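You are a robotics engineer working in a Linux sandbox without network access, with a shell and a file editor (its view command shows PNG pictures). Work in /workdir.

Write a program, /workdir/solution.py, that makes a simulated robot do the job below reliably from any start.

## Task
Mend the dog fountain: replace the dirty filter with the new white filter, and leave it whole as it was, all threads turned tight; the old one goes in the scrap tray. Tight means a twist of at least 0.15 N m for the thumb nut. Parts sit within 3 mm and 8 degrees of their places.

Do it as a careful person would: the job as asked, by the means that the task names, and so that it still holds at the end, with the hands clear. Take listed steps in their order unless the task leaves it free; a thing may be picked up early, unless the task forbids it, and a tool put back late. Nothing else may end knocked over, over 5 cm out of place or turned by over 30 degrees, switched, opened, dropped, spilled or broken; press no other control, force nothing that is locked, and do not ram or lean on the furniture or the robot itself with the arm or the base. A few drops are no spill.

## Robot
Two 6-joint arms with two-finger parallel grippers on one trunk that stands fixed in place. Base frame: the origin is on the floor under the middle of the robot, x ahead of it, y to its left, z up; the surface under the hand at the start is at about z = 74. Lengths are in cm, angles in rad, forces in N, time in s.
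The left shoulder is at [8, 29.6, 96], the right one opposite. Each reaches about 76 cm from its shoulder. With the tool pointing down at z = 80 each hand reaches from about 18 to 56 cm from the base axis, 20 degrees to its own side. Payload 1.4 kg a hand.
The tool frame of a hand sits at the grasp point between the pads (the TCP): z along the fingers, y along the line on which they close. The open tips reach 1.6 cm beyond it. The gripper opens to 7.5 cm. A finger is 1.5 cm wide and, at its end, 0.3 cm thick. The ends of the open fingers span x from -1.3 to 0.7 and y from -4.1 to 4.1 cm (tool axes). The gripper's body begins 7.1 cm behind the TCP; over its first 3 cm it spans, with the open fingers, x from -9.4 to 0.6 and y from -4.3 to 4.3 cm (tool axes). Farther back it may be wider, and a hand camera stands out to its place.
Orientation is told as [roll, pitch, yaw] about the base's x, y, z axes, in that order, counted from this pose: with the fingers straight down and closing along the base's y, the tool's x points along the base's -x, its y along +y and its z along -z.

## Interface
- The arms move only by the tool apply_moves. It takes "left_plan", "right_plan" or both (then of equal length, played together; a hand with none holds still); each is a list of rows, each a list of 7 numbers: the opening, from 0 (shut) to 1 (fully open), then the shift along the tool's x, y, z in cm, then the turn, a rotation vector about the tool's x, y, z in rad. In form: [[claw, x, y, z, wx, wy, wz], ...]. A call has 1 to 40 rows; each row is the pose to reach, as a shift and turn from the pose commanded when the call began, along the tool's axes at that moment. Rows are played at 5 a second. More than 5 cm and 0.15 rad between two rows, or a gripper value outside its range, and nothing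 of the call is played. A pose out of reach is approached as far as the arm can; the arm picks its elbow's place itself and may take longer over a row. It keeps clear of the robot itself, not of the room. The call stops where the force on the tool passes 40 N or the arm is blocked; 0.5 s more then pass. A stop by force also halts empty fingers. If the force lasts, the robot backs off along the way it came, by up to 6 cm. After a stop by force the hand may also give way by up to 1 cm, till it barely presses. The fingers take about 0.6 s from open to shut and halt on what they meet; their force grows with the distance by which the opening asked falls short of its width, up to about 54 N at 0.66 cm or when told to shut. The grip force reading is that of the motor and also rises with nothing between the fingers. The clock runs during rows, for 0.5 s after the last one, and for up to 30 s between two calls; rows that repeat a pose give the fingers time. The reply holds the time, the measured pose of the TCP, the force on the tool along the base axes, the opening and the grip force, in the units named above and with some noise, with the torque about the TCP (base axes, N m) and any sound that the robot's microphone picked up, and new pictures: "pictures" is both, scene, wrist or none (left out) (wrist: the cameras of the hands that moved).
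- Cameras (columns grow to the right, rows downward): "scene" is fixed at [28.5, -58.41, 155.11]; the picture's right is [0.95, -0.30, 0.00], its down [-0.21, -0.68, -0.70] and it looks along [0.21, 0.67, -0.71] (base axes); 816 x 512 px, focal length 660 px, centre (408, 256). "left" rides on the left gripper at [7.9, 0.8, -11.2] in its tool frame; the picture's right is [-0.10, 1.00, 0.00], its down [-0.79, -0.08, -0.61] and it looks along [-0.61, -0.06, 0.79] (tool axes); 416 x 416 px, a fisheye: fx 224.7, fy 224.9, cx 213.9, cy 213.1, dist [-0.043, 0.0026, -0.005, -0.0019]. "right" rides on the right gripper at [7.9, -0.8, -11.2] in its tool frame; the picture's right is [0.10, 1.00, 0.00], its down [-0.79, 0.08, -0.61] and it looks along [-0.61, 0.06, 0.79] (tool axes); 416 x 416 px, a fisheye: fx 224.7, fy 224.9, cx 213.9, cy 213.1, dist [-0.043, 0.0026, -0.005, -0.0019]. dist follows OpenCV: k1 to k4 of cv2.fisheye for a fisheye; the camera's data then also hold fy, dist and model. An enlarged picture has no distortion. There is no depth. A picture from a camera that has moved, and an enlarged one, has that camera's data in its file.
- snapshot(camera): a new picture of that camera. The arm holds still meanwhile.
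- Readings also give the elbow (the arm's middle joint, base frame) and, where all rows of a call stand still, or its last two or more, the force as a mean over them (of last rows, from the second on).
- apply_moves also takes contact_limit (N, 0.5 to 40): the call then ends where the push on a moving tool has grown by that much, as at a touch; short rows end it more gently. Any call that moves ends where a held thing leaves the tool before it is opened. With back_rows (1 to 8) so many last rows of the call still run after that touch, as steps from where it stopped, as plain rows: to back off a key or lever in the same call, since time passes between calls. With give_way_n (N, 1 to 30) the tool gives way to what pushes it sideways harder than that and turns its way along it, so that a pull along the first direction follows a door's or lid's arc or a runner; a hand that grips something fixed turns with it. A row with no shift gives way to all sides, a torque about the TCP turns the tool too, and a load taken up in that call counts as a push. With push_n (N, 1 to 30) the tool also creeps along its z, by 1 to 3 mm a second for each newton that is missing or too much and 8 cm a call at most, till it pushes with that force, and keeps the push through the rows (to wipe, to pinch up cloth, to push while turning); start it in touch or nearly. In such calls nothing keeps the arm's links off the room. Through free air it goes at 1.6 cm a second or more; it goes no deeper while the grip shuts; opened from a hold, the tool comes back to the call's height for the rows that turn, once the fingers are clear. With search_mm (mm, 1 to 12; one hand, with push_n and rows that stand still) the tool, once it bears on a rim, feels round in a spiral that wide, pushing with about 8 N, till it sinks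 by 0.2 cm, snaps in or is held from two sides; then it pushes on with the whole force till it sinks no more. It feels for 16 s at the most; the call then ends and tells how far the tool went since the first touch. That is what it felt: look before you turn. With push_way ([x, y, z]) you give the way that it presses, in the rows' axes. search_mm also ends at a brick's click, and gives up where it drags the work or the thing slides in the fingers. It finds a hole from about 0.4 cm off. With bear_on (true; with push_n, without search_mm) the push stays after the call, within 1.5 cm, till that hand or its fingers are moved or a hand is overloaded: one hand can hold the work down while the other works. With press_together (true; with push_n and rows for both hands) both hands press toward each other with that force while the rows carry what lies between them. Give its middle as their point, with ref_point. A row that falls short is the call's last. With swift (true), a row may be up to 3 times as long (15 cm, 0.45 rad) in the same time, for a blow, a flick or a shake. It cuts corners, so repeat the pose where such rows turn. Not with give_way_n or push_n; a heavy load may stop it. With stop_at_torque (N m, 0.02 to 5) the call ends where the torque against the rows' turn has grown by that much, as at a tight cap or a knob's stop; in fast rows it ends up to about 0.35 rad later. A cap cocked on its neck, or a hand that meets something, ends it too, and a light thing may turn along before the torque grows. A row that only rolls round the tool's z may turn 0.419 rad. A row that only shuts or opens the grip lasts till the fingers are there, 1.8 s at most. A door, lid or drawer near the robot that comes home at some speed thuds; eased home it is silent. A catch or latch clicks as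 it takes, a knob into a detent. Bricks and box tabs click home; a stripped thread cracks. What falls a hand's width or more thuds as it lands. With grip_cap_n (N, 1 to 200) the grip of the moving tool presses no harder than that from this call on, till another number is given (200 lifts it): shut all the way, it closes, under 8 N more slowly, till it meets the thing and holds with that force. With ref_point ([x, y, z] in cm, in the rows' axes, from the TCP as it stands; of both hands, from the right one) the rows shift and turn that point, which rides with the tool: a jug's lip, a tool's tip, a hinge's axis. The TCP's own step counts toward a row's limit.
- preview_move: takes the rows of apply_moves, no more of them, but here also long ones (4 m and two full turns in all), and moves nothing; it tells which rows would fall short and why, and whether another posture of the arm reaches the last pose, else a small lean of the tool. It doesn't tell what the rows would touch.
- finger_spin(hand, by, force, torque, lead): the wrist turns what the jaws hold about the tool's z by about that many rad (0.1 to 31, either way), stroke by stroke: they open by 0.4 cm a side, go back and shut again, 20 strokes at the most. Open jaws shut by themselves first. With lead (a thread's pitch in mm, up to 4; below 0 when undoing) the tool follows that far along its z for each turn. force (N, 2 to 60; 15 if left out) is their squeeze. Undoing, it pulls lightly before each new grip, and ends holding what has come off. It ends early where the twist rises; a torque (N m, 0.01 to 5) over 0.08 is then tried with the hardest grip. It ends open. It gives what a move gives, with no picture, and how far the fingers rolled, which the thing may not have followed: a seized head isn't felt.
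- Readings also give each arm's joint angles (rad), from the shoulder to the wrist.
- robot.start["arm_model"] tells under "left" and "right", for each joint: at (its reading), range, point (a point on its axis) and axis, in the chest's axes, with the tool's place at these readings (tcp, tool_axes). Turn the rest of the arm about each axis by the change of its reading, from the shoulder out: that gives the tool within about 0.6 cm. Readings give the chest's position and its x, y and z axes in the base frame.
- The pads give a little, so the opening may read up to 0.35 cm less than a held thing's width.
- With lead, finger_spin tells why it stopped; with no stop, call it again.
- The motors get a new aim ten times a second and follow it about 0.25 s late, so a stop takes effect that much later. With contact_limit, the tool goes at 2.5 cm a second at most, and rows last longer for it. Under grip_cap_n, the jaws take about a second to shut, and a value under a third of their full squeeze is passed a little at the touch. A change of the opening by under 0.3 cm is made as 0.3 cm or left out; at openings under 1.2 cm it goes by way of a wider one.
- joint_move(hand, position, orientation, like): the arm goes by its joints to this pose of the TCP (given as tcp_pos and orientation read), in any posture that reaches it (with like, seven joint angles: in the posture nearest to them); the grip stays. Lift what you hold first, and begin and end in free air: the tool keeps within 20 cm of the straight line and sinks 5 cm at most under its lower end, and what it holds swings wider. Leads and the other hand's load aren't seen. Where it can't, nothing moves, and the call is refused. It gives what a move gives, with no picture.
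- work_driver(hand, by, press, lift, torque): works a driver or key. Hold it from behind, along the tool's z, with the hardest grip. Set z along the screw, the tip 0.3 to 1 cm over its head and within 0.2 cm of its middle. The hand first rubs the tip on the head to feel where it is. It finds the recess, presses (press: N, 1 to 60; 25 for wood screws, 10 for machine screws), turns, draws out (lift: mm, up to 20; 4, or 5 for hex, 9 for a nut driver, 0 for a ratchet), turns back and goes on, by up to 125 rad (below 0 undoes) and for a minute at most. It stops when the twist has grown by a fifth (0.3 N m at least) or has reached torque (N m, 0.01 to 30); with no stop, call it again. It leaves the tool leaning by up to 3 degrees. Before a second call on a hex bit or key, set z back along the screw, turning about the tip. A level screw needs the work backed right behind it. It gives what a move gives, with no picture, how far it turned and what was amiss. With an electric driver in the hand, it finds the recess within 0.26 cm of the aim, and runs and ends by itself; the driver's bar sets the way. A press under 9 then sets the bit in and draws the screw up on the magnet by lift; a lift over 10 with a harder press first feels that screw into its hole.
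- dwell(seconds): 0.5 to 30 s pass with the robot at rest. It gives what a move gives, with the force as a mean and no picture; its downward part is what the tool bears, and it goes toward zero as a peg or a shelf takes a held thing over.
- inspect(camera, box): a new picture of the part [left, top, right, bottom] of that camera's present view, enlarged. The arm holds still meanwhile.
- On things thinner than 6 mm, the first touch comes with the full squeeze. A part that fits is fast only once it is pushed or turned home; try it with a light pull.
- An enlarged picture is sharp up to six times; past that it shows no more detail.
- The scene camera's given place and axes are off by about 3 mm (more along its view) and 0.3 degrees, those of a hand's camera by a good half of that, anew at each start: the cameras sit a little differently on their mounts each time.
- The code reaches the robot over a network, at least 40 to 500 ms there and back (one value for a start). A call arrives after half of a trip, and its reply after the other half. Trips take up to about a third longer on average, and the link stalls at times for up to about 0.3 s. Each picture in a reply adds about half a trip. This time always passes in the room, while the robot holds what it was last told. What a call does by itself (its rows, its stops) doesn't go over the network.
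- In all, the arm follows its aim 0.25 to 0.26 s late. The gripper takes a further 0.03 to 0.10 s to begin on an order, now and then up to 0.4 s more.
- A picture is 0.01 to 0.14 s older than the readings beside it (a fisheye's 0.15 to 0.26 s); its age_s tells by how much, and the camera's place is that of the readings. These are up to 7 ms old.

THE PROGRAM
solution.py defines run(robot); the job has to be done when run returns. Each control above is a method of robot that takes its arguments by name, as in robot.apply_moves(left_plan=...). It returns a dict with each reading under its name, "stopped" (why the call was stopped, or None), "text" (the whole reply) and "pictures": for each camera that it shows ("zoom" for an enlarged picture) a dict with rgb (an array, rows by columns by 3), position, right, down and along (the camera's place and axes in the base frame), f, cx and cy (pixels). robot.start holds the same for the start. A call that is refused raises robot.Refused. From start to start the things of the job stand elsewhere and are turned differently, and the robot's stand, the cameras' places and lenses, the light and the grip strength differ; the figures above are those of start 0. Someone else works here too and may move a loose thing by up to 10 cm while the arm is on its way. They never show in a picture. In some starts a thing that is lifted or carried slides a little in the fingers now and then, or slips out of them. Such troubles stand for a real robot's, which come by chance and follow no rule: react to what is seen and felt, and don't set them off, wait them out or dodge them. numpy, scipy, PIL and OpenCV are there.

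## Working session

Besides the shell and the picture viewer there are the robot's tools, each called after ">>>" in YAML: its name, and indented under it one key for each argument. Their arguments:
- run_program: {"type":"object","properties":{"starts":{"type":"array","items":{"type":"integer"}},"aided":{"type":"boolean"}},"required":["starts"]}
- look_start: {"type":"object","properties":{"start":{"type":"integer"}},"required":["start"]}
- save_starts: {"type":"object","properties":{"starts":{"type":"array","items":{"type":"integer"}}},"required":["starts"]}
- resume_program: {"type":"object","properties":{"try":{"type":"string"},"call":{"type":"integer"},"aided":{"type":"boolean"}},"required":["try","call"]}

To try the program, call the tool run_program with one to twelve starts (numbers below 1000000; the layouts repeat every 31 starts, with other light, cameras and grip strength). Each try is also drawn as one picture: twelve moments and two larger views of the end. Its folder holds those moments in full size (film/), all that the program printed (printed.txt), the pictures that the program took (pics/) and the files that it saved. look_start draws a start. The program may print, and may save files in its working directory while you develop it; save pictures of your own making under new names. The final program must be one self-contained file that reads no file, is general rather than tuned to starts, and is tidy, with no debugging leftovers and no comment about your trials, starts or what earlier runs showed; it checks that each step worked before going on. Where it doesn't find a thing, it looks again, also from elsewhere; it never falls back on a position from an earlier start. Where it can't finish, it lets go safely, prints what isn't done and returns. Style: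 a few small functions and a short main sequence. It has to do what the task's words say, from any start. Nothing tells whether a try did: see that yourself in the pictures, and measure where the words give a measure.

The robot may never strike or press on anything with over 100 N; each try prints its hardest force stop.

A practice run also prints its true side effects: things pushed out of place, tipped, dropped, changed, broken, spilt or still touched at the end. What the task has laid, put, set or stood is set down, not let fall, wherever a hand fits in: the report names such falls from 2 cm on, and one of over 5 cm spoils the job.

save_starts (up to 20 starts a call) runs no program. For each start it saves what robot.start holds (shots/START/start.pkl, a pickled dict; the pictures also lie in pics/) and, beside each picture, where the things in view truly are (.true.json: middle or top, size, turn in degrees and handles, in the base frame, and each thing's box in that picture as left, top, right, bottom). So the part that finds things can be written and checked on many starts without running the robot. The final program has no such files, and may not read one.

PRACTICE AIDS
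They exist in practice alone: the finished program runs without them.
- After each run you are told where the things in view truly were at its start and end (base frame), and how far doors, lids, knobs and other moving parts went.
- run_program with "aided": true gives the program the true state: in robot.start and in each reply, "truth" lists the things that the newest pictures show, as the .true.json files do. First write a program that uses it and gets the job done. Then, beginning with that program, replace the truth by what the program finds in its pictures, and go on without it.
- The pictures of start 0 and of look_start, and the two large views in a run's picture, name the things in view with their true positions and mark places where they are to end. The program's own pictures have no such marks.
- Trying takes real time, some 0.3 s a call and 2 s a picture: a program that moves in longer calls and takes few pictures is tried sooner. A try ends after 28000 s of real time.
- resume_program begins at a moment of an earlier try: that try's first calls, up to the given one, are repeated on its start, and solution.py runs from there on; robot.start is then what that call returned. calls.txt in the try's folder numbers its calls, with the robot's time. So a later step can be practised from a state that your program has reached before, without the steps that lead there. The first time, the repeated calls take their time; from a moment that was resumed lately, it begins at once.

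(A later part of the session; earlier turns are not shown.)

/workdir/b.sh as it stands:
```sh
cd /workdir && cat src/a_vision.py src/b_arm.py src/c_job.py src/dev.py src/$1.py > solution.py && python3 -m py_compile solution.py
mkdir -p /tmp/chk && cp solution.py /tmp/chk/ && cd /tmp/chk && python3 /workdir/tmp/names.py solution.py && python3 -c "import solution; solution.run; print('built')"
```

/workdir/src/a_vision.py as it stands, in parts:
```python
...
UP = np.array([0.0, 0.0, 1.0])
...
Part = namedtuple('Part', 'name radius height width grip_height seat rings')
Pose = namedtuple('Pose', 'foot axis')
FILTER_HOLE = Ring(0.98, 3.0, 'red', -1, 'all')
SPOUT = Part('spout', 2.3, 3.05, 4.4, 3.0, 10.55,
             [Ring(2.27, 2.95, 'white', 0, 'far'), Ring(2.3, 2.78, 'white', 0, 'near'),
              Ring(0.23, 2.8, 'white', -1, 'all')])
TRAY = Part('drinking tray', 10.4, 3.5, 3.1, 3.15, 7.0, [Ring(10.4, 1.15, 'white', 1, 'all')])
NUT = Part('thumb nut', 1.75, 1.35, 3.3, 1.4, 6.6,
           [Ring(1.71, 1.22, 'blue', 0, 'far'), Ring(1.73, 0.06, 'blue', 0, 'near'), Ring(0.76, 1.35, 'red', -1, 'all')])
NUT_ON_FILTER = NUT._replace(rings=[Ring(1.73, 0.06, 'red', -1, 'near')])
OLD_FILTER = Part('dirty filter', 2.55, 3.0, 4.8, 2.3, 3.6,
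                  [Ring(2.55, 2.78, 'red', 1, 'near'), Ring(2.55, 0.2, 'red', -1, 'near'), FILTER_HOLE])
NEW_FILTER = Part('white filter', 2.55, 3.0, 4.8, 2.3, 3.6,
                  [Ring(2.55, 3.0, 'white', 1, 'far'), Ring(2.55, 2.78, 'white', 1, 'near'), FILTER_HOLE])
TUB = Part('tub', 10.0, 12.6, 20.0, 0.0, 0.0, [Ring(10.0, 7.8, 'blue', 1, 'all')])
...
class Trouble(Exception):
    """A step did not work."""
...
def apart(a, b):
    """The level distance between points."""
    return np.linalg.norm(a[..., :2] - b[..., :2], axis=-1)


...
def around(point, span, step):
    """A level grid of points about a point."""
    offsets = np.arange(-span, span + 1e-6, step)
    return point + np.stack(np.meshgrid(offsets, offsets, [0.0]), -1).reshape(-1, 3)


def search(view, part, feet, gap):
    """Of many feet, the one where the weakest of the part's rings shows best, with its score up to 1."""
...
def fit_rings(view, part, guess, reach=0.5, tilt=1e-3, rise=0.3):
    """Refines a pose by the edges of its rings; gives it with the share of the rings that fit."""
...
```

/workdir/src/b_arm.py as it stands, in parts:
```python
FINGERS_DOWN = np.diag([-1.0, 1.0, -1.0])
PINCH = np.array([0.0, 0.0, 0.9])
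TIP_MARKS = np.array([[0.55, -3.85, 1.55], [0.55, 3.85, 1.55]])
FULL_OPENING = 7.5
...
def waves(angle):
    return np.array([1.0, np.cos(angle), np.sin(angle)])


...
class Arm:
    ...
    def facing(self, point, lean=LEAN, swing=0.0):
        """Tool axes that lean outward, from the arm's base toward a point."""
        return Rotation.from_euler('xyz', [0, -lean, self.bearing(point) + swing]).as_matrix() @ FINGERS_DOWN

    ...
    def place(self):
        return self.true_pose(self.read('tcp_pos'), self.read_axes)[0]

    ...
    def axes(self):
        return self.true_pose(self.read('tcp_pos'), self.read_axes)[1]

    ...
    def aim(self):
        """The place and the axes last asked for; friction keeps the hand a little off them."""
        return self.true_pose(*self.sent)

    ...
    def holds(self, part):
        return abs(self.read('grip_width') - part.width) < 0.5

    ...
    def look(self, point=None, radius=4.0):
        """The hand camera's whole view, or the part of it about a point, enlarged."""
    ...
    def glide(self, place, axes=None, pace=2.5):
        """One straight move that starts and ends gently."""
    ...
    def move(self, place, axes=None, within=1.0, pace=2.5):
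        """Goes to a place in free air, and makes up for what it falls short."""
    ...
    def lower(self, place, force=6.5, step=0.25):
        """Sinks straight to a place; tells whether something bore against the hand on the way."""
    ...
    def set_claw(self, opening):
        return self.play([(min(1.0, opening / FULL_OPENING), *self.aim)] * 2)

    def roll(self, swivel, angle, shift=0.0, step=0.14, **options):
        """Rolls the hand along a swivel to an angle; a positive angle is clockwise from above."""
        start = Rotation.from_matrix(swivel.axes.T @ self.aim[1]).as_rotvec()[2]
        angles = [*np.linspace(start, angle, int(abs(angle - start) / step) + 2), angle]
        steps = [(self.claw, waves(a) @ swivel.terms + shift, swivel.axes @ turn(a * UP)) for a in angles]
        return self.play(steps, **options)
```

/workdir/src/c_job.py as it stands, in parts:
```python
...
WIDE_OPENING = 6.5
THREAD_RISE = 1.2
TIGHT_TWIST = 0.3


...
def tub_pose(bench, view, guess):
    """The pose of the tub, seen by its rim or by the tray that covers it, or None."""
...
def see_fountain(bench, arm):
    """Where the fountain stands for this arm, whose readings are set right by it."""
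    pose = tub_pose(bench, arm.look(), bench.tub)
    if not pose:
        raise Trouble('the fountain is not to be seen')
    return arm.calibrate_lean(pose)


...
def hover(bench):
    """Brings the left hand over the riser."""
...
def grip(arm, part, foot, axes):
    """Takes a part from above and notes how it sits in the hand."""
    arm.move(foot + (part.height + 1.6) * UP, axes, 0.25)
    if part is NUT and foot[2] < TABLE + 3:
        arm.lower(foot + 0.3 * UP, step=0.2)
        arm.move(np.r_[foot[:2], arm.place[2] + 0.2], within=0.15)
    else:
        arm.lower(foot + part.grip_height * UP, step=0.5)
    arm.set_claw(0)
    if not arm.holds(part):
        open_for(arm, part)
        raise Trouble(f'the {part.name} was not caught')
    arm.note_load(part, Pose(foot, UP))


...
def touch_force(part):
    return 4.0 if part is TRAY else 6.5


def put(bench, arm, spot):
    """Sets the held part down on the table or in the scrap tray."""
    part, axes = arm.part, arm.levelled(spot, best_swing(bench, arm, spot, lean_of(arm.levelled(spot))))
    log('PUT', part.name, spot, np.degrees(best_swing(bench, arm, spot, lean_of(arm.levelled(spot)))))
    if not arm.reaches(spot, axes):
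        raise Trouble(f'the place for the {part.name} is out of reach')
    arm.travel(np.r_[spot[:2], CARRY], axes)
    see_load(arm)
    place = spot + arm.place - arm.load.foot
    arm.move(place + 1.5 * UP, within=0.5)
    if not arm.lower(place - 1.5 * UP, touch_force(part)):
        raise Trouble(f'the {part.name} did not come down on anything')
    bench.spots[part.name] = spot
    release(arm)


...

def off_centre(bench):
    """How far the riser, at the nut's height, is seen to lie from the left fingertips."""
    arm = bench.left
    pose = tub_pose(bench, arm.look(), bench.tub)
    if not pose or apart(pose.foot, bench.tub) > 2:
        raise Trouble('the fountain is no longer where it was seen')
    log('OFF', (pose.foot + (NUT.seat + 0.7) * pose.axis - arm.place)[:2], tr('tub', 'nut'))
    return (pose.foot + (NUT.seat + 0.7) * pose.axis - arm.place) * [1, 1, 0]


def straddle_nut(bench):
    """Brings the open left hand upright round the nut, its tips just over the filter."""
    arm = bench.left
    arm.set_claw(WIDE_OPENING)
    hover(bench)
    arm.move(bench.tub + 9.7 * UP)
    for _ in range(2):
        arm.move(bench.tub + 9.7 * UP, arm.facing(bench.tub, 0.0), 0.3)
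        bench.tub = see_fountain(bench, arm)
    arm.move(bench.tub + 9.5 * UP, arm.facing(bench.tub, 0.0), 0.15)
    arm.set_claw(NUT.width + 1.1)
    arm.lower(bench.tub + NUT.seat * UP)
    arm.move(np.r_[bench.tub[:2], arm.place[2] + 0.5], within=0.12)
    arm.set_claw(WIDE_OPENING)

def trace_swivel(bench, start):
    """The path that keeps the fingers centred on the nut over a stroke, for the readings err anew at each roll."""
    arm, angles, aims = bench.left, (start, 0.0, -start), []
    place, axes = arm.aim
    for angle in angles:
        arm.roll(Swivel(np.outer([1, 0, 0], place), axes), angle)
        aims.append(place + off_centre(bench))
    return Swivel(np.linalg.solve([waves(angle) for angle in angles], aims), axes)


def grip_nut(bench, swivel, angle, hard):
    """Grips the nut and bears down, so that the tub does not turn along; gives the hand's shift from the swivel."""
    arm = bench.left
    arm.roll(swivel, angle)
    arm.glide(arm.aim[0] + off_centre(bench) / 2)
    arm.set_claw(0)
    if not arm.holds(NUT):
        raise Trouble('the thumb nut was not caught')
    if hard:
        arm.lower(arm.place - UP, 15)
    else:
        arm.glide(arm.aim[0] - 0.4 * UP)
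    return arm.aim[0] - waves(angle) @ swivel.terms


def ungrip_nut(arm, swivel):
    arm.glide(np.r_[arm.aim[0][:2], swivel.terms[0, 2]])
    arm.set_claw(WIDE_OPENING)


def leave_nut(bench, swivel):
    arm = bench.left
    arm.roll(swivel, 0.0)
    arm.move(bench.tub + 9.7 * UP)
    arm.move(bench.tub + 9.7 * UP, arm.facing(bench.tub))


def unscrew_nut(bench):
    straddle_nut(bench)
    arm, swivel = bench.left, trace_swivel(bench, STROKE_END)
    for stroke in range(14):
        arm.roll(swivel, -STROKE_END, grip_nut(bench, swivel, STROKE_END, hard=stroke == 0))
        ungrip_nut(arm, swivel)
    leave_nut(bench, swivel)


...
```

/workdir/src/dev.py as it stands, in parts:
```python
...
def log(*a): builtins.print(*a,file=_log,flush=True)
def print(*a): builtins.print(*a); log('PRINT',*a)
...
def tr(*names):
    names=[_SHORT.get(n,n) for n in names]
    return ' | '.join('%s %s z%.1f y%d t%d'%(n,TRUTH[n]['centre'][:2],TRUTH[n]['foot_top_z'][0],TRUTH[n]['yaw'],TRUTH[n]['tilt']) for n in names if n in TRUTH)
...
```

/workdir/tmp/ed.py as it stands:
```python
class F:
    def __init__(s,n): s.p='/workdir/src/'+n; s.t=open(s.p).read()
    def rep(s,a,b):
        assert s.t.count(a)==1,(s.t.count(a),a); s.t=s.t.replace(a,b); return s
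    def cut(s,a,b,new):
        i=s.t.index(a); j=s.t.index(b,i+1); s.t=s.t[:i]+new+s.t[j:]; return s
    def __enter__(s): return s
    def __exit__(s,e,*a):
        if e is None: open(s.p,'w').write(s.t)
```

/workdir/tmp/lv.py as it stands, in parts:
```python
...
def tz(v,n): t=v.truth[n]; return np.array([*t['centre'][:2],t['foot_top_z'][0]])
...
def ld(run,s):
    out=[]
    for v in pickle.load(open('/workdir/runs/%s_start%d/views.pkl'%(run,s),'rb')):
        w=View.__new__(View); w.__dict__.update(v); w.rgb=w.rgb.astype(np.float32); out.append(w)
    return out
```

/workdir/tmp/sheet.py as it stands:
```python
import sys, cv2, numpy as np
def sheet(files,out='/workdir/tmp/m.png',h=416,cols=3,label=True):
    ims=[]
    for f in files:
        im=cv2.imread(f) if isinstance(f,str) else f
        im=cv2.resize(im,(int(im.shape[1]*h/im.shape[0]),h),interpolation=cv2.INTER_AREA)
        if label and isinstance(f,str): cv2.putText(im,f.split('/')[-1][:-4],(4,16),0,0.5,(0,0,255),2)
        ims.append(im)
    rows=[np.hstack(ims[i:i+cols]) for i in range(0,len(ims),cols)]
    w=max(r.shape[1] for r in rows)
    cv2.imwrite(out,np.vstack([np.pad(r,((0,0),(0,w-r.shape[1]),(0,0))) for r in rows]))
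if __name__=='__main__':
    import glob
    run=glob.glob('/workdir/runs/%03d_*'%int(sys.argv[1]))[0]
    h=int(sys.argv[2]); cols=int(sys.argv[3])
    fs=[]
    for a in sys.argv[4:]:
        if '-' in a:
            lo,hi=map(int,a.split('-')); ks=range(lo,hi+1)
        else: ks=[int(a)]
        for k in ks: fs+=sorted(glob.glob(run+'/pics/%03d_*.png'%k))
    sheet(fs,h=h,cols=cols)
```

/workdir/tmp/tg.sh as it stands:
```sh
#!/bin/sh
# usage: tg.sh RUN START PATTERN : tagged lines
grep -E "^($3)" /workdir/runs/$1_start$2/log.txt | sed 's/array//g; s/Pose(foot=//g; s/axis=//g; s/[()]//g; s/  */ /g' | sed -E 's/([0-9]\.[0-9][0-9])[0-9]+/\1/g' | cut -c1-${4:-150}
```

>>> run_program:
  starts: [29,5,21,18,1,27,3,2]
  aided: true

```text
start 29: the program ran to its end; ended at 1461 s after 901 calls; force stops 0; side effects: none; picture: runs/030_start29/film.png
truly, at the start (base frame, cm): fountain tub middle [53.5, 37.0, 80.3], turned -33.0 degrees; white filter middle [35.7, 21.8, 75.5], turned 0.0 degrees; steel drinking tray middle [53.5, 37.0, 82.7], turned -33.0 degrees; fountain spout middle [53.5, 37.0, 86.1], turned -33.0 degrees; scrap top [40.6, -10.5, 74.4], turned -83.0 degrees; scrap tray middle [40.6, -10.5, 75.5], turned -83.0 degrees; china owl middle [48.5, 4.0, 78.6], turned -79.0 degrees; china duck middle [36.5, 62.0, 77.6], turned -86.0 degrees
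truly, at the end (base frame, cm): fountain tub middle [47.7, 29.0, 80.3], turned -24.0 degrees; white filter middle [47.7, 28.9, 79.1], turned 32.0 degrees; steel drinking tray middle [57.9, 51.4, 75.7], turned -9.0 degrees; thumb nut middle [47.7, 29.0, 82.5], turned -127.0 degrees; fountain spout middle [34.4, 41.4, 75.5], turned -8.0 degrees; dirty filter middle [40.8, -10.3, 75.9], turned -122.0 degrees; scrap top [40.6, -10.5, 74.4], turned -83.0 degrees; china duck middle [36.5, 62.0, 77.6], turned -86.0 degrees; scrap tray middle [40.6, -10.5, 75.5], turned -83.0 degrees; china owl middle [48.5, 4.0, 78.6], turned -79.0 degrees
Trouble: the thumb nut was not caught.
Trouble: the thumb nut was not caught.
Trouble: the thumb nut was not caught.
Trouble: the thumb nut was not caught.
Not done: fit the thumb nut; fit the drinking tray; fit the spout; put the fountain back.

start 5: the program ran to its end; ended at 1989 s after 1222 calls; force stops 0; side effects: none; picture: runs/030_start5/film.png
truly, at the start (base frame, cm): fountain tub middle [48.8, 36.9, 80.3], turned -121.0 degrees; white filter middle [38.0, 15.6, 75.5], turned 145.0 degrees; steel drinking tray middle [48.8, 36.9, 82.7], turned -121.0 degrees; fountain spout middle [48.8, 36.9, 86.1], turned -121.0 degrees; scrap top [55.0, -4.7, 74.4], turned -121.0 degrees; scrap tray middle [55.0, -4.7, 75.5], turned -121.0 degrees; china duck middle [36.5, 67.0, 77.6], turned -86.0 degrees; china owl middle [48.5, 9.0, 78.6], turned -79.0 degrees
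truly, at the end (base frame, cm): fountain tub middle [47.7, 36.8, 80.3], turned -154.0 degrees; steel drinking tray middle [47.8, 36.8, 82.7], turned -107.0 degrees; fountain spout middle [47.7, 36.8, 86.1], turned -120.0 degrees; dirty filter middle [54.4, -5.4, 75.9], turned -141.0 degrees; scrap top [55.0, -4.7, 74.4], turned -121.0 degrees; china owl middle [48.5, 9.0, 78.6], turned -79.0 degrees; china duck middle [36.5, 67.0, 77.6], turned -86.0 degrees
Trouble: the spout slipped from the hand.
Trouble: the thumb nut was not caught.
Trouble: the dirty filter did not come down on anything.
The fountain is mended.

start 21: the program ran to its end; ended at 2149 s after 1355 calls; force stops 0; side effects: none; picture: runs/030_start21/film.png
truly, at the start (base frame, cm): fountain tub middle [56.1, 19.4, 80.3], turned -59.0 degrees; white filter middle [45.6, -19.6, 75.5], turned 135.0 degrees; steel drinking tray middle [56.1, 19.4, 82.7], turned -59.0 degrees; fountain spout middle [56.1, 19.4, 86.1], turned -59.0 degrees; scrap top [61.1, -20.4, 74.4], turned -117.0 degrees; china owl middle [53.5, -6.0, 78.6], turned -79.0 degrees; china duck middle [41.5, 51.9, 77.6], turned -86.0 degrees; scrap tray middle [61.1, -20.4, 75.5], turned -117.0 degrees
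truly, at the end (base frame, cm): fountain tub middle [55.4, 19.8, 80.3], turned -167.0 degrees; steel drinking tray middle [55.4, 19.8, 82.7], turned -62.0 degrees; fountain spout middle [55.4, 19.8, 86.1], turned -61.0 degrees; dirty filter middle [61.2, -21.6, 75.9], turned -57.0 degrees; scrap top [61.1, -20.4, 74.4], turned -117.0 degrees; china duck middle [41.5, 51.9, 77.6], turned -86.0 degrees
Trouble: the dirty filter is no longer where it was seen.
Trouble: the thumb nut was not caught.
The fountain is mended.

start 18: the program ran to its end; ended at 1917 s after 1166 calls; force stops 0; side effects: none; picture: runs/030_start18/film.png
truly, at the start (base frame, cm): fountain tub middle [56.0, 13.3, 80.3], turned -27.0 degrees; white filter middle [41.6, -5.4, 75.5], turned -81.0 degrees; steel drinking tray middle [56.0, 13.3, 82.7], turned -27.0 degrees; fountain spout middle [56.0, 13.3, 86.1], turned -27.0 degrees; scrap top [47.4, -26.4, 74.4], turned -83.0 degrees; china duck middle [41.5, 46.9, 77.6], turned -86.0 degrees; china owl middle [53.5, -11.0, 78.6], turned -79.0 degrees; scrap tray middle [47.4, -26.4, 75.5], turned -83.0 degrees
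truly, at the end (base frame, cm): fountain tub middle [55.3, 13.7, 80.3], turned -63.0 degrees; steel drinking tray middle [55.3, 13.7, 82.7], turned -27.0 degrees; fountain spout middle [55.3, 13.7, 86.1], turned -28.0 degrees; dirty filter middle [47.5, -26.1, 75.9], turned -80.0 degrees; scrap top [47.4, -26.4, 74.4], turned -83.0 degrees; china duck middle [41.5, 46.9, 77.6], turned -86.0 degrees; scrap tray middle [47.4, -26.4, 75.5], turned -83.0 degrees; china owl middle [53.5, -11.0, 78.6], turned -79.0 degrees
Trouble: the thumb nut was not caught.
The fountain is mended.

start 1: the program ran to its end; ended at 1673 s after 1024 calls; force stops 0; side effects: none; picture: runs/030_start1/film.png
truly, at the start (base frame, cm): fountain tub middle [52.5, 17.8, 80.3], turned -134.0 degrees; white filter middle [45.5, -5.3, 75.5], turned -163.0 degrees; steel drinking tray middle [52.5, 17.8, 82.7], turned -134.0 degrees; fountain spout middle [52.5, 17.8, 86.1], turned -134.0 degrees; scrap top [65.8, -8.5, 74.4], turned -62.0 degrees; china owl middle [53.5, -6.0, 78.6], turned -79.0 degrees; china duck middle [41.5, 51.9, 77.6], turned -86.0 degrees
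truly, at the end (base frame, cm): fountain tub middle [51.5, 18.0, 80.3], turned -139.0 degrees; steel drinking tray middle [51.5, 18.0, 82.7], turned -127.0 degrees; fountain spout middle [51.5, 18.0, 86.1], turned -135.0 degrees; dirty filter middle [65.5, -9.3, 75.9], turned -174.0 degrees; scrap top [65.8, -8.5, 74.4], turned -62.0 degrees; china duck middle [41.5, 51.9, 77.6], turned -86.0 degrees
The fountain is mended.

start 27: the program ran to its end; ended at 1936 s after 1131 calls; force stops 0; side effects: none; picture: runs/030_start27/film.png
truly, at the start (base frame, cm): fountain tub middle [52.2, 20.1, 80.3], turned -119.0 degrees; white filter middle [47.0, 1.6, 75.5], turned 163.0 degrees; steel drinking tray middle [52.2, 20.1, 82.7], turned -119.0 degrees; fountain spout middle [52.2, 20.1, 86.1], turned -119.0 degrees; scrap top [62.6, -16.5, 74.4], turned -59.0 degrees; china owl middle [48.5, -6.0, 78.6], turned -79.0 degrees; china duck middle [36.5, 51.9, 77.6], turned -86.0 degrees; scrap tray middle [62.6, -16.5, 75.5], turned -59.0 degrees
truly, at the end (base frame, cm): fountain tub middle [51.6, 20.5, 80.3], turned -119.0 degrees; steel drinking tray middle [51.7, 20.5, 82.7], turned -117.0 degrees; fountain spout middle [51.6, 20.5, 86.1], turned -118.0 degrees; dirty filter middle [62.1, -16.8, 75.9], turned -178.0 degrees; scrap top [62.7, -16.5, 74.4], turned -59.0 degrees; china duck middle [36.5, 51.9, 77.6], turned -86.0 degrees; china owl middle [48.5, -6.0, 78.6], turned -79.0 degrees
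Trouble: the spout slipped from the hand.
Trouble: the thumb nut was not caught.
The fountain is mended.

start 3: the program ran to its end; ended at 824 s after 530 calls; force stops 0; side effects: none; picture: runs/030_start3/film.png
truly, at the start (base frame, cm): fountain tub middle [56.6, 18.4, 80.3], turned -117.0 degrees; white filter middle [36.9, 7.2, 75.5], turned -40.0 degrees; steel drinking tray middle [56.6, 18.4, 82.7], turned -117.0 degrees; fountain spout middle [56.6, 18.4, 86.1], turned -117.0 degrees; scrap top [57.0, -18.7, 74.4], turned -87.0 degrees; china owl middle [48.5, -1.0, 78.6], turned -79.0 degrees; china duck middle [36.5, 56.9, 77.6], turned -86.0 degrees; scrap tray middle [57.0, -18.7, 75.5], turned -87.0 degrees
truly, at the end (base frame, cm): fountain tub middle [48.9, 23.8, 80.3], turned -120.0 degrees; white filter middle [36.9, 7.2, 75.5], turned -40.0 degrees; steel drinking tray middle [58.4, 44.1, 75.7], turned -93.0 degrees; thumb nut middle [48.9, 23.8, 82.1], turned 23.0 degrees; fountain spout middle [34.1, 34.2, 75.5], turned -97.0 degrees; dirty filter middle [48.9, 23.8, 79.1], turned -4.0 degrees; scrap top [57.0, -18.7, 74.4], turned -87.0 degrees; china duck middle [36.5, 56.9, 77.6], turned -86.0 degrees; scrap tray middle [57.0, -18.7, 75.5], turned -87.0 degrees
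Trouble: the thumb nut was not caught.
Trouble: the thumb nut was not caught.
Trouble: the thumb nut was not caught.
Trouble: the thumb nut was not caught.
Not done: take the thumb nut off; take the dirty filter off; put the dirty filter in the scrap tray; fit the white filter; fit the thumb nut; fit the drinking tray; fit the spout; put the fountain back.

start 2: the program ran to its end; ended at 1845 s after 1168 calls; force stops 0; side effects: none; picture: runs/030_start2/film.png
truly, at the start (base frame, cm): fountain tub middle [55.9, 18.7, 80.3], turned -116.0 degrees; white filter middle [38.8, -5.0, 75.5], turned -134.0 degrees; steel drinking tray middle [55.9, 18.7, 82.7], turned -116.0 degrees; fountain spout middle [55.9, 18.7, 86.1], turned -116.0 degrees; scrap top [45.9, -17.8, 74.4], turned -95.0 degrees; scrap tray middle [45.9, -17.8, 75.5], turned -95.0 degrees; china owl middle [53.5, -6.0, 78.6], turned -79.0 degrees; china duck middle [41.5, 52.0, 77.6], turned -86.0 degrees
truly, at the end (base frame, cm): fountain tub middle [55.4, 19.4, 80.3], turned -133.0 degrees; steel drinking tray middle [55.4, 19.4, 82.7], turned -124.0 degrees; fountain spout middle [55.4, 19.4, 86.1], turned -117.0 degrees; dirty filter middle [45.8, -18.3, 75.9], turned -174.0 degrees; scrap top [45.9, -17.8, 74.4], turned -95.0 degrees; scrap tray middle [45.9, -17.8, 75.5], turned -95.0 degrees
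Trouble: the thumb nut was not caught.
The fountain is mended.
```

```bash
cd /workdir && cat > tmp/tb.sh <<'E'
#!/bin/sh
# usage: tb.sh RUN START PATTERN N [width] [max]: lines before a trouble
grep -m${6:-1} -B$4 "PRINT Trouble: .*$3" /workdir/runs/$1_start$2/log.txt | sed 's/array//g; s/Pose(foot=//g; s/axis=//g; s/  */ /g; s/ t[0-9]* \([lr]\) / \1 /; s/ \([lr]\) [a-z_]*\// \1 /' | cut -c1-${5:-125}
E
chmod +x tmp/tb.sh; for s in 29 3 5 21 18 27 2; do echo == $s; tmp/tb.sh 030 $s 'not caught' 3 125 4; done
```

```text
== 29
OFF [ 0.02 -0.02] tub [47.7, 29.1] z74.0 y-25 t0 | nut [47.7, 29.1] z81.8 y-121 t0
 #754 l tighten_nut/grip_nut [47.58 29.5 82.01] [ 0.6 -0.4 98.4] F [ 4.2 1.3 -0.1] Tz -0.02 w 6.53 
 #755 l grip_nut/set_claw [47.66 29.44 82.09] [ 0.5 -0.4 98.4] F [ 1.8 0.2 -0.4] Tz -0.03 w 4.73 
PRINT Trouble: the thumb nut was not caught.
--
OFF [-0.07 0.01] tub [47.7, 29.1] z74.0 y-25 t0 | nut [47.7, 29.1] z81.8 y-121 t0
 #802 l tighten_nut/grip_nut [47.69 29.6 81.98] [ 0.5 -0.3 98.5] F [ 5.7 -0.4 -1.5] Tz -0.01 w 6.53 
 #803 l grip_nut/set_claw [47.67 29.57 82.02] [ 0.6 -0.2 98.6] F [-1.6 -0.3 0.2] Tz -0.06 w 4.73 
PRINT Trouble: the thumb nut was not caught.
--
OFF [-0.05 -0.12] tub [47.7, 29.1] z74.0 y-25 t0 | nut [47.7, 29.1] z81.8 y-121 t0
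 #849 l tighten_nut/grip_nut [47.66 29.58 82.09] [ 0.5 -0.4 98.8] F [ 2.7 0.5 -2. ] Tz -0.06 w 6.53 
 #850 l grip_nut/set_claw [47.83 29.59 82.33] [-0.1 -0.3 99. ] F [2.1 1.3 1.3] Tz 0.03 w 3.85 
PRINT Trouble: the thumb nut was not caught.
--
OFF [0.07 0. ] tub [47.7, 29.0] z74.0 y-24 t0 | nut [47.7, 29.0] z81.8 y-124 t0
 #897 l tighten_nut/grip_nut [47.47 29.43 82. ] [ 0.6 -0.4 98.6] F [ 4.7 -0.6 -1.3] Tz -0.06 w 6.45 
 #898 l grip_nut/set_claw [47.88 29.36 82.25] [-0.4 0.1 98.8] F [1.4 0.2 2.9] Tz 0.02 w 3.85 
PRINT Trouble: the thumb nut was not caught.
== 3
OFF [ 0.08 -0.12] tub [47.6, 21.4] z74.0 y-117 t0 | nut [47.6, 21.4] z80.9 y112 t0
 #287 l unscrew_nut/grip_nut [47.07 20.6 81.77] [ -0.8 -0.3 -111.6] F [ 0.3 0.1 -1.2] Tz 0.06 w 6.48 
 #288 l grip_nut/set_claw [46.86 20.26 81.8 ] [ -0.6 -1.4 -111.7] F [-1.7 -1.1 0. ] Tz 0.0 w 2.48 
PRINT Trouble: the thumb nut was not caught.
--
OFF [0.08 0.04] tub [47.7, 21.9] z74.0 y-120 t0 | nut [47.7, 21.9] z81.2 y-20 t0
 #384 l unscrew_nut/grip_nut [47.25 21.04 81.7 ] [ -0.8 -0.6 -110.9] F [ 1.5 -0.4 -1.5] Tz 0.04 w 6.48 
 #385 l grip_nut/set_claw [46.83 20.22 81.77] [ -0.8 -2.2 -111.6] F [-0.5 0.2 0.5] Tz -0.02 w 0.0 stopped in row 2 (left hand
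PRINT Trouble: the thumb nut was not caught.
--
OFF [-0.07 0.09] tub [48.1, 22.2] z74.0 y-120 t0 | nut [48.1, 22.2] z81.4 y-160 t0
 #456 l unscrew_nut/grip_nut [47.7 21.41 82.09] [ -0.5 -0.3 -110.3] F [ 5.6 -0.4 -0.6] Tz 0.05 w 6.48 
 #457 l grip_nut/set_claw [47.45 20.51 81.99] [ -0.3 -2.3 -110.9] F [-0.4 -0.8 0.2] Tz 0.01 w 0.0 stopped in row 2 (left hand
PRINT Trouble: the thumb nut was not caught.
--
OFF [0.17 0.11] tub [48.4, 22.7] z74.0 y-120 t0 | nut [48.4, 22.7] z81.5 y24 t0
 #527 l unscrew_nut/grip_nut [47.86 21.82 81.71] [ -0.4 -0.1 -110.7] F [-1.6 0.4 -1.7] Tz 0.02 w 6.48 
 #528 l grip_nut/set_claw [47.6 21.15 81.67] [ -0.6 -2. -111. ] F [-4.2 -1.2 -1.3] Tz 0.04 w 0.0 
PRINT Trouble: the thumb nut was not caught.
== 5
OFF [ 0.05 -0.02] tub [46.4, 31.9] z74.0 y-122 t0 | nut [46.4, 31.9] z80.6 y-122 t0
 #293 l unscrew_nut/grip_nut [46.38 31.53 81.86] [ -0.6 -0.3 -96.7] F [ 4.3 -0.1 -0.6] Tz 0.0 w 6.5 
 #294 l grip_nut/set_claw [46.31 31.38 81.88] [ -0.5 -0.5 -96.5] F [ 5.7 -1.2 0.2] Tz 0.17 w 4.73 
PRINT Trouble: the thumb nut was not caught.
== 21
OFF [ 0.09 -0.22] tub [47.7, 22.4] z74.0 y-57 t0 | nut [47.7, 22.4] z81.7 y18 t0
 #844 l tighten_nut/grip_nut [47.6 22.8 81.76] [ 0.5 -0.4 90.5] F [ 2.9 -0.9 -1.9] Tz -0.06 w 6.48 
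 #845 l grip_nut/set_claw [47.68 22.69 81.81] [ 0.4 -0.4 90.7] F [3.8 0.6 0. ] Tz -0.06 w 4.74 
PRINT Trouble: the thumb nut was not caught.
== 18
OFF [ 0.14 -0.31] tub [45.7, 16.3] z74.0 y-24 t0 | nut [45.7, 16.3] z81.7 y50 t0
 #768 l tighten_nut/grip_nut [46.02 16.93 81.68] [ 0.2 -0.4 82.3] F [-2.1 0.2 -1.6] Tz -0.05 w 6.48 
 #769 l grip_nut/set_claw [46.03 16.92 81.68] [ 0.1 -0.5 82.5] F [5.1 0. 0.7] Tz -0.02 w 4.77 
PRINT Trouble: the thumb nut was not caught.
== 27
OFF [0.08 0.49] tub [44.4, 23.0] z74.0 y-119 t0 | nut [44.4, 23.0] z80.7 y74 t0
 #310 l unscrew_nut/grip_nut [44.94 22.35 82.14] [ -0.5 0.3 -110.4] F [ 5. -2.1 -1.3] Tz 0.02 w 6.46 
 #311 l grip_nut/set_claw [44.71 21.77 82.09] [ -0.5 -1.6 -110.6] F [ 1.4 -3.4 -1. ] Tz 0.03 w 0.0 
PRINT Trouble: the thumb nut was not caught.
== 2
OFF [-0.3 0.1] tub [47.1, 21.1] z74.0 y-126 t0 | nut [47.1, 21.1] z81.7 y-120 t0
 #760 l twist_home/grip_nut [47.47 20.82 81.81] [ 0.2 -0.1 7.2] F [ 2.9 -1. -0.1] Tz 0.03 w 6.53 
 #761 l grip_nut/set_claw [47.34 20.91 81.78] [0.2 0.2 7.2] F [-4.3 1.4 -0.4] Tz 0.04 w 4.73 
PRINT Trouble: the thumb nut was not caught.
```

```bash
cd /workdir && cat > tmp/q.py <<'E'
from lv import *
import glob,re,collections
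seen=set()
for d in sorted(glob.glob('/workdir/runs/0[23]*_*'))[::-1]:
    r,s=re.search(r'(\d+)_start(\d+)',d).groups()
    if s in seen or int(r)<22: continue
    seen.add(s)
    vs=ld(r,int(s)); L=[v for v in vs if v.hand[0]=='left']
    m=lambda v:(v.position-v.hand[1])@v.hand[2]+[0,0,0.9]
    g=collections.defaultdict(list)
    for v in vs:
        if v.where[0]=='off_centre':
            t=tz(v,'tub'); foot,sc=search(v,TUB,around(t,2,0.1),10/12); p,q=fit_rings(v,TUB,Pose(foot,UP),1.3,0.05)
            yaw=int(np.round(np.arctan2(-v.hand[2][1,0],-v.hand[2][0,0])/1.7)); g[yaw].append([p.foot[2]-74,v.hand[1][2]-p.foot[2]])
    print(r,s,m(L[0]),m(L[-1]),{k:np.median(a,0).round(2).tolist() for k,a in sorted(g.items())})
E
python3 tmp/q.py; for s in 29 3 5 21 18 27; do grep -A1 'straddle_nut/lower' runs/030_start$s/log.txt | grep -B1 'straddle_nut/move' | grep lower | awk '{printf "%s ", $7}'; echo; done
```

```text
030 5 [  7.91   0.77 -11.28] [  7.77   0.7  -10.96] {-1: [0.3, 7.78], 0: [0.02, 8.3], 1: [0.25, 7.95]}
030 3 [  7.95   0.78 -11.33] [  7.37   0.93 -10.86] {-1: [0.1, 7.7], 0: [0.01, 8.23], 1: [0.23, 7.69]}
030 29 [  7.93   0.74 -11.3 ] [  7.72   0.77 -10.56] {-1: [0.46, 7.72], 0: [0.04, 8.3], 1: [0.42, 7.6]}
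030 27 [  7.93   0.73 -11.3 ] [  7.9    0.51 -11.15] {-1: [-0.14, 8.23], 0: [-0.08, 8.38], 1: [-0.75, 8.94]}
030 21 [  7.84   0.79 -11.28] [  7.61   0.62 -10.92] {-1: [0.11, 7.84], 0: [0.01, 8.09], 1: [0.15, 7.77]}
030 2 [  7.93   0.79 -11.28] [  7.68   0.83 -10.73] {-1: [0.08, 8.07], 0: [-0.02, 8.12], 1: [0.11, 7.76]}
030 18 [  7.91   0.72 -11.28] [  7.74   0.75 -10.77] {-1: [-0.15, 8.34], 0: [0.0, 8.33], 1: [0.17, 7.87]}
030 1 [  7.89   0.83 -11.33] [  7.7    0.84 -11.01] {-1: [0.14, 7.93], 0: [0.02, 8.23], 1: [0.1, 7.88]}
029 15 [  7.97   0.81 -11.31] [  7.13   0.88 -10.33] {-1: [0.26, 7.99], 0: [0.14, 8.36], 1: [0.21, 8.1]}
027 22 [  7.86   0.77 -11.31] [  7.73   0.76 -11.03] {}
025 14 [  7.93   0.78 -11.29] [  7.66   0.79 -10.82] {}
024 7 [  7.87   0.8  -11.26] [  7.61   1.04 -10.85] {}
024 0 [  7.82   0.74 -11.3 ] [  7.86   0.81 -11.12] {}
81.63] 81.65] 81.61] 81.65] 81.57] 
81.62] 81.6 81.67] 81.65] 
81.67] 81.6 81.63] 
81.51] 81.59] 81.54] 
81.59] 81.58] 81.55] 
81.54] 81.55] 81.55] Traceback (most recent call last):
  File "/workdir/tmp/q.py", line 12, in <module>
    if v.where[0]=='off_centre':
       ^^^^^^^
AttributeError: 'View' object has no attribute 'where'
```

```bash
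cd /workdir && for s in 5 27; do echo == $s; tmp/tb.sh 030 $s 'slipped' 7 220; done; tmp/tb.sh 030 5 'come down' 16 130; tmp/tb.sh 030 21 'no longer' 3 130;  tmp/tg.sh 030 21 'PICK dirty|LOAD dirty|PUT dirty' 150
```

```text
== 5
 #48 l move_fountain/ease_up [48.6 37.08 88.23] [ -0.1 -22.7 9.8] F [ 1.7 -0.5 -10.9] Tz 0.03 w 4.39 
 #49 l move_fountain/ease_up [48.53 37.12 88.43] [ -0.1 -22.7 9.9] F [ -0.2 -0.3 -11.2] Tz 0.04 w 4.39 
 #50 l move_fountain/ease_up [48.63 37.13 88.7 ] [ -0.1 -22.8 9.9] F [ 0.9 -0.4 -12.1] Tz 0.09 w 4.39 
 #51 l move_fountain/ease_up [48.6 37.09 88.95] [ -0.1 -22.8 9.8] F [ 0.5 -0.7 -11.8] Tz 0.04 w 4.39 
 #52 l move_fountain/ease_up [48.62 37.13 89.07] [ -0.1 -22.7 9.9] F [ 0.1 -0.9 -10.7] Tz 0.03 w 4.39 
 #53 l move_fountain/ease_up [48.58 37.15 89.28] [ -0.1 -22.7 9.9] F [ -0.1 -1.2 -11.3] Tz 0.04 w 4.39 
 #54 l move_fountain/move [46.14 32.93 89.45] [ -0. -24.2 8.8] F [ 0.8 -0.2 0.4] Tz 0.01 w 0.0 stopped in row 15 (left hand): the held thing left the tool; the commanded pose is now the measured one 
PRINT Trouble: the spout slipped from the hand.
== 27
 #47 l move_fountain/ease_up [52.23 20.46 88.37] [ 0.2 -22.6 -11.6] F [-2.9 1.6 -9.3] Tz 0.03 w 4.39 
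 #48 l move_fountain/ease_up [52.2 20.52 88.46] [ 0.1 -22.5 -11.6] F [ -1. 0.5 -11.1] Tz -0.02 w 4.39 
 #49 l move_fountain/ease_up [52.22 20.5 88.67] [ 0.1 -22.5 -11.6] F [ -1.5 0.1 -11.1] Tz 0.01 w 4.39 
 #50 l move_fountain/ease_up [52.3 20.48 88.91] [ 0.1 -22.5 -11.6] F [ -1.7 1.1 -11.1] Tz 0.01 w 4.39 
 #51 l move_fountain/ease_up [52.25 20.49 89. ] [ 0.2 -22.3 -11.6] F [ -0.5 0.8 -10.6] Tz 0.02 w 4.39 
 #52 l move_fountain/ease_up [52.27 20.5 89.2 ] [ 0.2 -22.3 -11.6] F [ -0.4 0.1 -11.4] Tz -0.01 w 4.39 
 #53 l move_fountain/move [49.49 21.44 89.64] [ 0.2 -24.1 -11.4] F [ 0.5 -0.4 -1.1] Tz 0.01 w 0.0 stopped in row 12 (left hand): the held thing left the tool; the commanded pose is now the measured one 
PRINT Trouble: the spout slipped from the hand.
LOAD dirty filter ([55.31, -4.48, 89.41]), ([-0.01, -0. , 1. ])) ([55.4 , -4.29, 89.51]), ([-0.05, -0.02, 1. ])) old [54.7, -5.2] 
 #626 r put/move [55.02 -4.57 78.43] [ -0.7 -26.9 27.8] F [-0.6 0.4 1.9] Tz 0.02 w 4.81 
 #627 r put/lower [55. -4.47 78.27] [ -0.7 -26.9 27.9] F [-0.6 -0.4 1.6] Tz 0.05 w 4.81 
 #628 r put/lower [55.02 -4.46 78.09] [ -0.7 -26.9 27.9] F [ 0. -1. 1.7] Tz 0.06 w 4.81 
 #629 r put/lower [54.81 -4.43 77.71] [ -0.7 -26.8 28.1] F [0.3 0.2 1.9] Tz 0.05 w 4.81 
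 #630 r put/lower [54.83 -4.46 77.4 ] [ -0.7 -26.8 27.9] F [-3.3 -2.5 0.9] Tz 0.04 w 4.81 
 #631 r put/lower [54.88 -4.36 77.08] [ -0.7 -26.9 28.1] F [-1.1 0. 1.1] Tz 0.03 w 4.81 
 #632 r put/lower [54.79 -4.34 76.77] [ -0.7 -26.8 28.1] F [-0.3 0. 1.6] Tz 0.04 w 4.81 
 #633 r put/lower [54.83 -4.43 76.59] [ -0.7 -26.8 27.9] F [-2.4 -0.6 1.2] Tz 0.04 w 4.81 
 #634 r put/lower [54.85 -4.43 76.3 ] [ -0.7 -26.9 27.9] F [-2.7 -1.9 1.3] Tz 0.03 w 4.81 
 #635 r put/lower [54.85 -4.41 76.03] [ -0.7 -26.8 27.8] F [-3.2 -1.6 1.4] Tz 0.0 w 4.81 
 #636 r put/lower [54.83 -4.32 75.9 ] [ -0.7 -26.9 27.9] F [-0.5 -0.3 1.1] Tz 0.03 w 4.81 
 #637 r put/lower [54.8 -4.37 75.46] [ -0.7 -26.7 28. ] F [-6.6 -3. 0.7] Tz 0.03 w 4.81 
 #638 r put/lower [54.88 -4.37 75.46] [ -0.7 -26.9 27.9] F [ 0.5 -0.1 1.5] Tz 0.0 w 4.81 
 #639 r put/lower [54.87 -4.4 75.22] [ -0.7 -26.9 27.8] F [1.7 1.2 5. ] Tz 0.06 w 4.81 
 #640 r put/lower [54.87 -4.39 75.19] [ -0.7 -26.9 27.8] F [0.1 0.2 5.4] Tz 0.08 w 4.81 
PRINT Trouble: the dirty filter did not come down on anything.
 #496 r travel/move [35.55 9.69 91.68] [ -0.1 -25.7 53.7] F [-2.5 -3.9 -1.2] Tz 0.04 w 6.39 
 #499 r travel/move [35.59 11.49 91.13] [ -0.2 -29.3 54.9] F [4. 6.8 0.5] Tz 0.04 w 6.39 
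 #500 r travel/move [35.74 11.7 79.18] [ -0.2 -29.9 54.8] F [0.2 1. 1.9] Tz 0.0 w 6.39 
PRINT Trouble: the dirty filter is no longer where it was seen.
PUT dirty filter [35.5 9.5 74. ] 0.0
LOAD dirty filter [35.46, 9.42, 89.33], [ 0.01, -0. , 1. ] [35.24, 9.52, 89.55], [ 0.01, -0. , 1. ] old [35.1, 10.1] z89.1 y-81 t1
PICK dirty filter [39.72 3.94 72.51] [40.65 3.9 72.8 ] [-30. 30.35] old [39.9, 2.5] z74.0 y-78 t0
PUT dirty filter [ 61.51 -20.72 74.4 ] 29.99
LOAD dirty filter [ 61.65, -20.82, 89.48], [-0.01, 0. , 1. ] [ 61.51, -20.88, 89.65], [-0.07, -0.05, 1. ] old [60.8, -21.6] z90.5 y-54 t4
```

```bash
cd /workdir && cat > tmp/e2.py <<'E'
from ed import F
with F('a_vision.py') as f:
    f.rep("Part('spout', 2.3, 3.05, 4.4, 3.0,","Part('spout', 2.3, 3.05, 4.4, 2.55,")
    f.rep("3.5, 3.1, 3.15, 7.0","3.5, 3.1, 2.95, 7.0")
    f.rep("1.35, 3.3, 1.4, 6.6","1.35, 3.3, 0.85, 6.6")
    f.rep("'dirty filter', 2.55, 3.0, 4.8, 2.3","'dirty filter', 2.55, 3.0, 4.8, 2.0")
    f.rep("'white filter', 2.55, 3.0, 4.8, 2.3","'white filter', 2.55, 3.0, 4.8, 2.0")
with F('b_arm.py') as f:
    f.rep("PINCH = np.array([0.0, 0.0, 0.9])","PINCH = np.array([-0.3, 0.0, 0.9])")
    f.rep("[[0.55, -3.85, 1.55], [0.55, 3.85, 1.55]]","[[0.55, -3.98, 1.55], [0.55, 3.98, 1.55]]")
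with F('c_job.py') as f:
    f.rep("place - 1.5 * UP, touch_force(part)","place - 3 * UP, touch_force(part)")
    f.rep("arm.lower(foot + 0.3 * UP, step=0.2)","arm.lower(foot, step=0.2)")
    f.rep("THREAD_RISE = 1.2\n","THREAD_RISE = 1.2\nNUT_PINCH = NUT.seat + 1.05\n")
    f.cut("def off_centre","def trace_swivel",'''def off_centre(bench):
    """How far the place where the nut is pinched for turning is seen to lie from the left fingertips."""
    arm = bench.left
    pose = tub_pose(bench, arm.look(), bench.tub)
    if not pose or apart(pose.foot, bench.tub) > 2:
        raise Trouble('the fountain is no longer where it was seen')
    log('OFF', pose.foot + NUT_PINCH * pose.axis - arm.place, np.degrees(pose.axis[:2]), tr('tub', 'nut'))
    return pose.foot + NUT_PINCH * pose.axis - arm.place


def straddle_nut(bench):
    """Brings the open left hand upright round the nut, its tips just over the filter."""
    arm = bench.left
    arm.set_claw(WIDE_OPENING)
    hover(bench)
    arm.move(bench.tub + 9.5 * UP)
    for _ in range(2):
        arm.move(bench.tub + 9.5 * UP, arm.facing(bench.tub, 0.0), 0.3)
        bench.tub = see_fountain(bench, arm)
    arm.move(bench.tub + NUT_PINCH * UP, arm.facing(bench.tub, 0.0), 0.2)


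''')
    f.cut("def grip_nut","def unscrew_nut",'''def grip_nut(bench, swivel, angle, hard):
    """Grips the nut and bears down, so that the tub does not turn along; gives the hand's shift from the swivel.

    The hand meets a tub that has strayed only half way, so that the stroke draws it back.
    """
    arm = bench.left
    arm.roll(swivel, angle)
    arm.glide(arm.aim[0] + off_centre(bench) * [0.6, 0.6, 1.0])
    arm.set_claw(0)
    if not arm.holds(NUT):
        raise Trouble('the thumb nut was not caught')
    if hard:
        arm.lower(arm.place - UP, 15)
    else:
        arm.glide(arm.aim[0] - 0.4 * UP)
    return arm.aim[0] - waves(angle) @ swivel.terms


def ungrip_nut(arm):
    arm.glide(np.r_[arm.aim[0][:2], arm.place[2] + 0.2])
    arm.set_claw(WIDE_OPENING)


def leave_nut(bench, swivel):
    arm = bench.left
    arm.roll(swivel, 0.0)
    arm.move(bench.tub + 9.5 * UP)
    arm.move(bench.tub + 9.5 * UP, arm.facing(bench.tub))


''')
    f.t=f.t.replace("ungrip_nut(arm, swivel)","ungrip_nut(arm)")
E
PYTHONPATH=tmp:$PYTHONPATH python3 tmp/e2.py && sh b.sh none && grep -h -A3 'tighten_nut/roll' runs/030_start1/log.txt | sed -n '5,20p' | cut -c1-130
```

```text
built
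--
  #747 t1199 l fit/tighten_nut/roll [46.56 18.75 81.85] [  -0.2    0.2 -113.5] F [ 1.1 -1.1  3. ] Tz 0.09 w 3.43  
  #748 t1200 l fit/tighten_nut/ungrip_nut [46.59 18.77 81.93] [  -0.2    0.2 -114.2] F [-3.5  0.8  0. ] Tz 0.06 w 3.43  
  #749 t1201 l tighten_nut/ungrip_nut/set_claw [46.8  18.73 82.16] [  -0.2    0.1 -114.7] F [-3.8  0.8 -0.5] Tz 0.06 w 6.53  
  #750 t1207 l tighten_nut/grip_nut/roll [46.75 19.61 81.9 ] [ 0.5 -0.3 84.4] F [ 2.9 -1.8 -1.8] Tz -0.07 w 6.53  
--
  #756 t1223 l fit/tighten_nut/roll [46.57 18.63 81.82] [  -0.5    0.1 -113.4] F [ 2.2 -0.8  1.9] Tz 0.12 w 3.19  
  #757 t1224 l fit/tighten_nut/ungrip_nut [46.61 18.65 81.89] [  -0.5    0.1 -113.8] F [0.9 0.  0. ] Tz 0.1 w 3.19  
  #758 t1226 l tighten_nut/ungrip_nut/set_claw [46.62 18.7  81.99] [  -0.5    0.2 -114.8] F [ 5.3 -1.5 -1.3] Tz 0.01 w 6.49  
  #759 t1232 l tighten_nut/grip_nut/roll [46.67 19.59 82.01] [ 0.5 -0.3 84.4] F [ 5.8 -1.2 -0.7] Tz -0.06 w 6.49  
--
  #765 t1248 l fit/tighten_nut/roll [46.71 18.86 81.84] [  -0.3    0.5 -113.7] F [ 2.1 -1.7  3.5] Tz 0.06 w 3.41  
  #766 t1249 l fit/tighten_nut/ungrip_nut [46.71 18.85 81.93] [  -0.3    0.5 -114.1] F [-1.3  0.1 -0.2] Tz 0.07 w 3.39  
  #767 t1250 l tighten_nut/ungrip_nut/set_claw [46.77 18.84 82.03] [  -0.2    0.4 -114.5] F [ 2.9 -1.9 -1.3] Tz 0.04 w 6.49  
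  #768 t1256 l tighten_nut/grip_nut/roll [46.77 19.6  82.04] [ 0.4 -0.4 84.4] F [ 4.6 -1.8 -1.3] Tz -0.06 w 6.49  
--
```

```bash
cd /workdir && cat > tmp/e2.py <<'E'
from ed import F
with F('b_arm.py') as f:
    f.rep('''    def roll(self, swivel''','''    def angle_on(self, swivel):
        """The hand's roll on a swivel; a positive angle is clockwise from above."""
        return Rotation.from_matrix(swivel.axes.T @ self.aim[1]).as_rotvec()[2]

    def roll(self, swivel''')
    f.rep('''        """Rolls the hand along a swivel to an angle; a positive angle is clockwise from above."""
        start = Rotation.from_matrix(swivel.axes.T @ self.aim[1]).as_rotvec()[2]
''','''        start = self.angle_on(swivel)
''')
with F('c_job.py') as f:
    f.rep('''def ungrip_nut(arm):
    arm.glide(np.r_[arm.aim[0][:2], arm.place[2] + 0.2])
''','''def ungrip_nut(arm, swivel):
    arm.glide(np.r_[arm.aim[0][:2], waves(arm.angle_on(swivel)) @ swivel.terms[:, 2]])
''')
    f.t=f.t.replace("ungrip_nut(arm)","ungrip_nut(arm, swivel)")
E
PYTHONPATH=tmp:$PYTHONPATH python3 tmp/e2.py && sh b.sh none
```

```text
built
```

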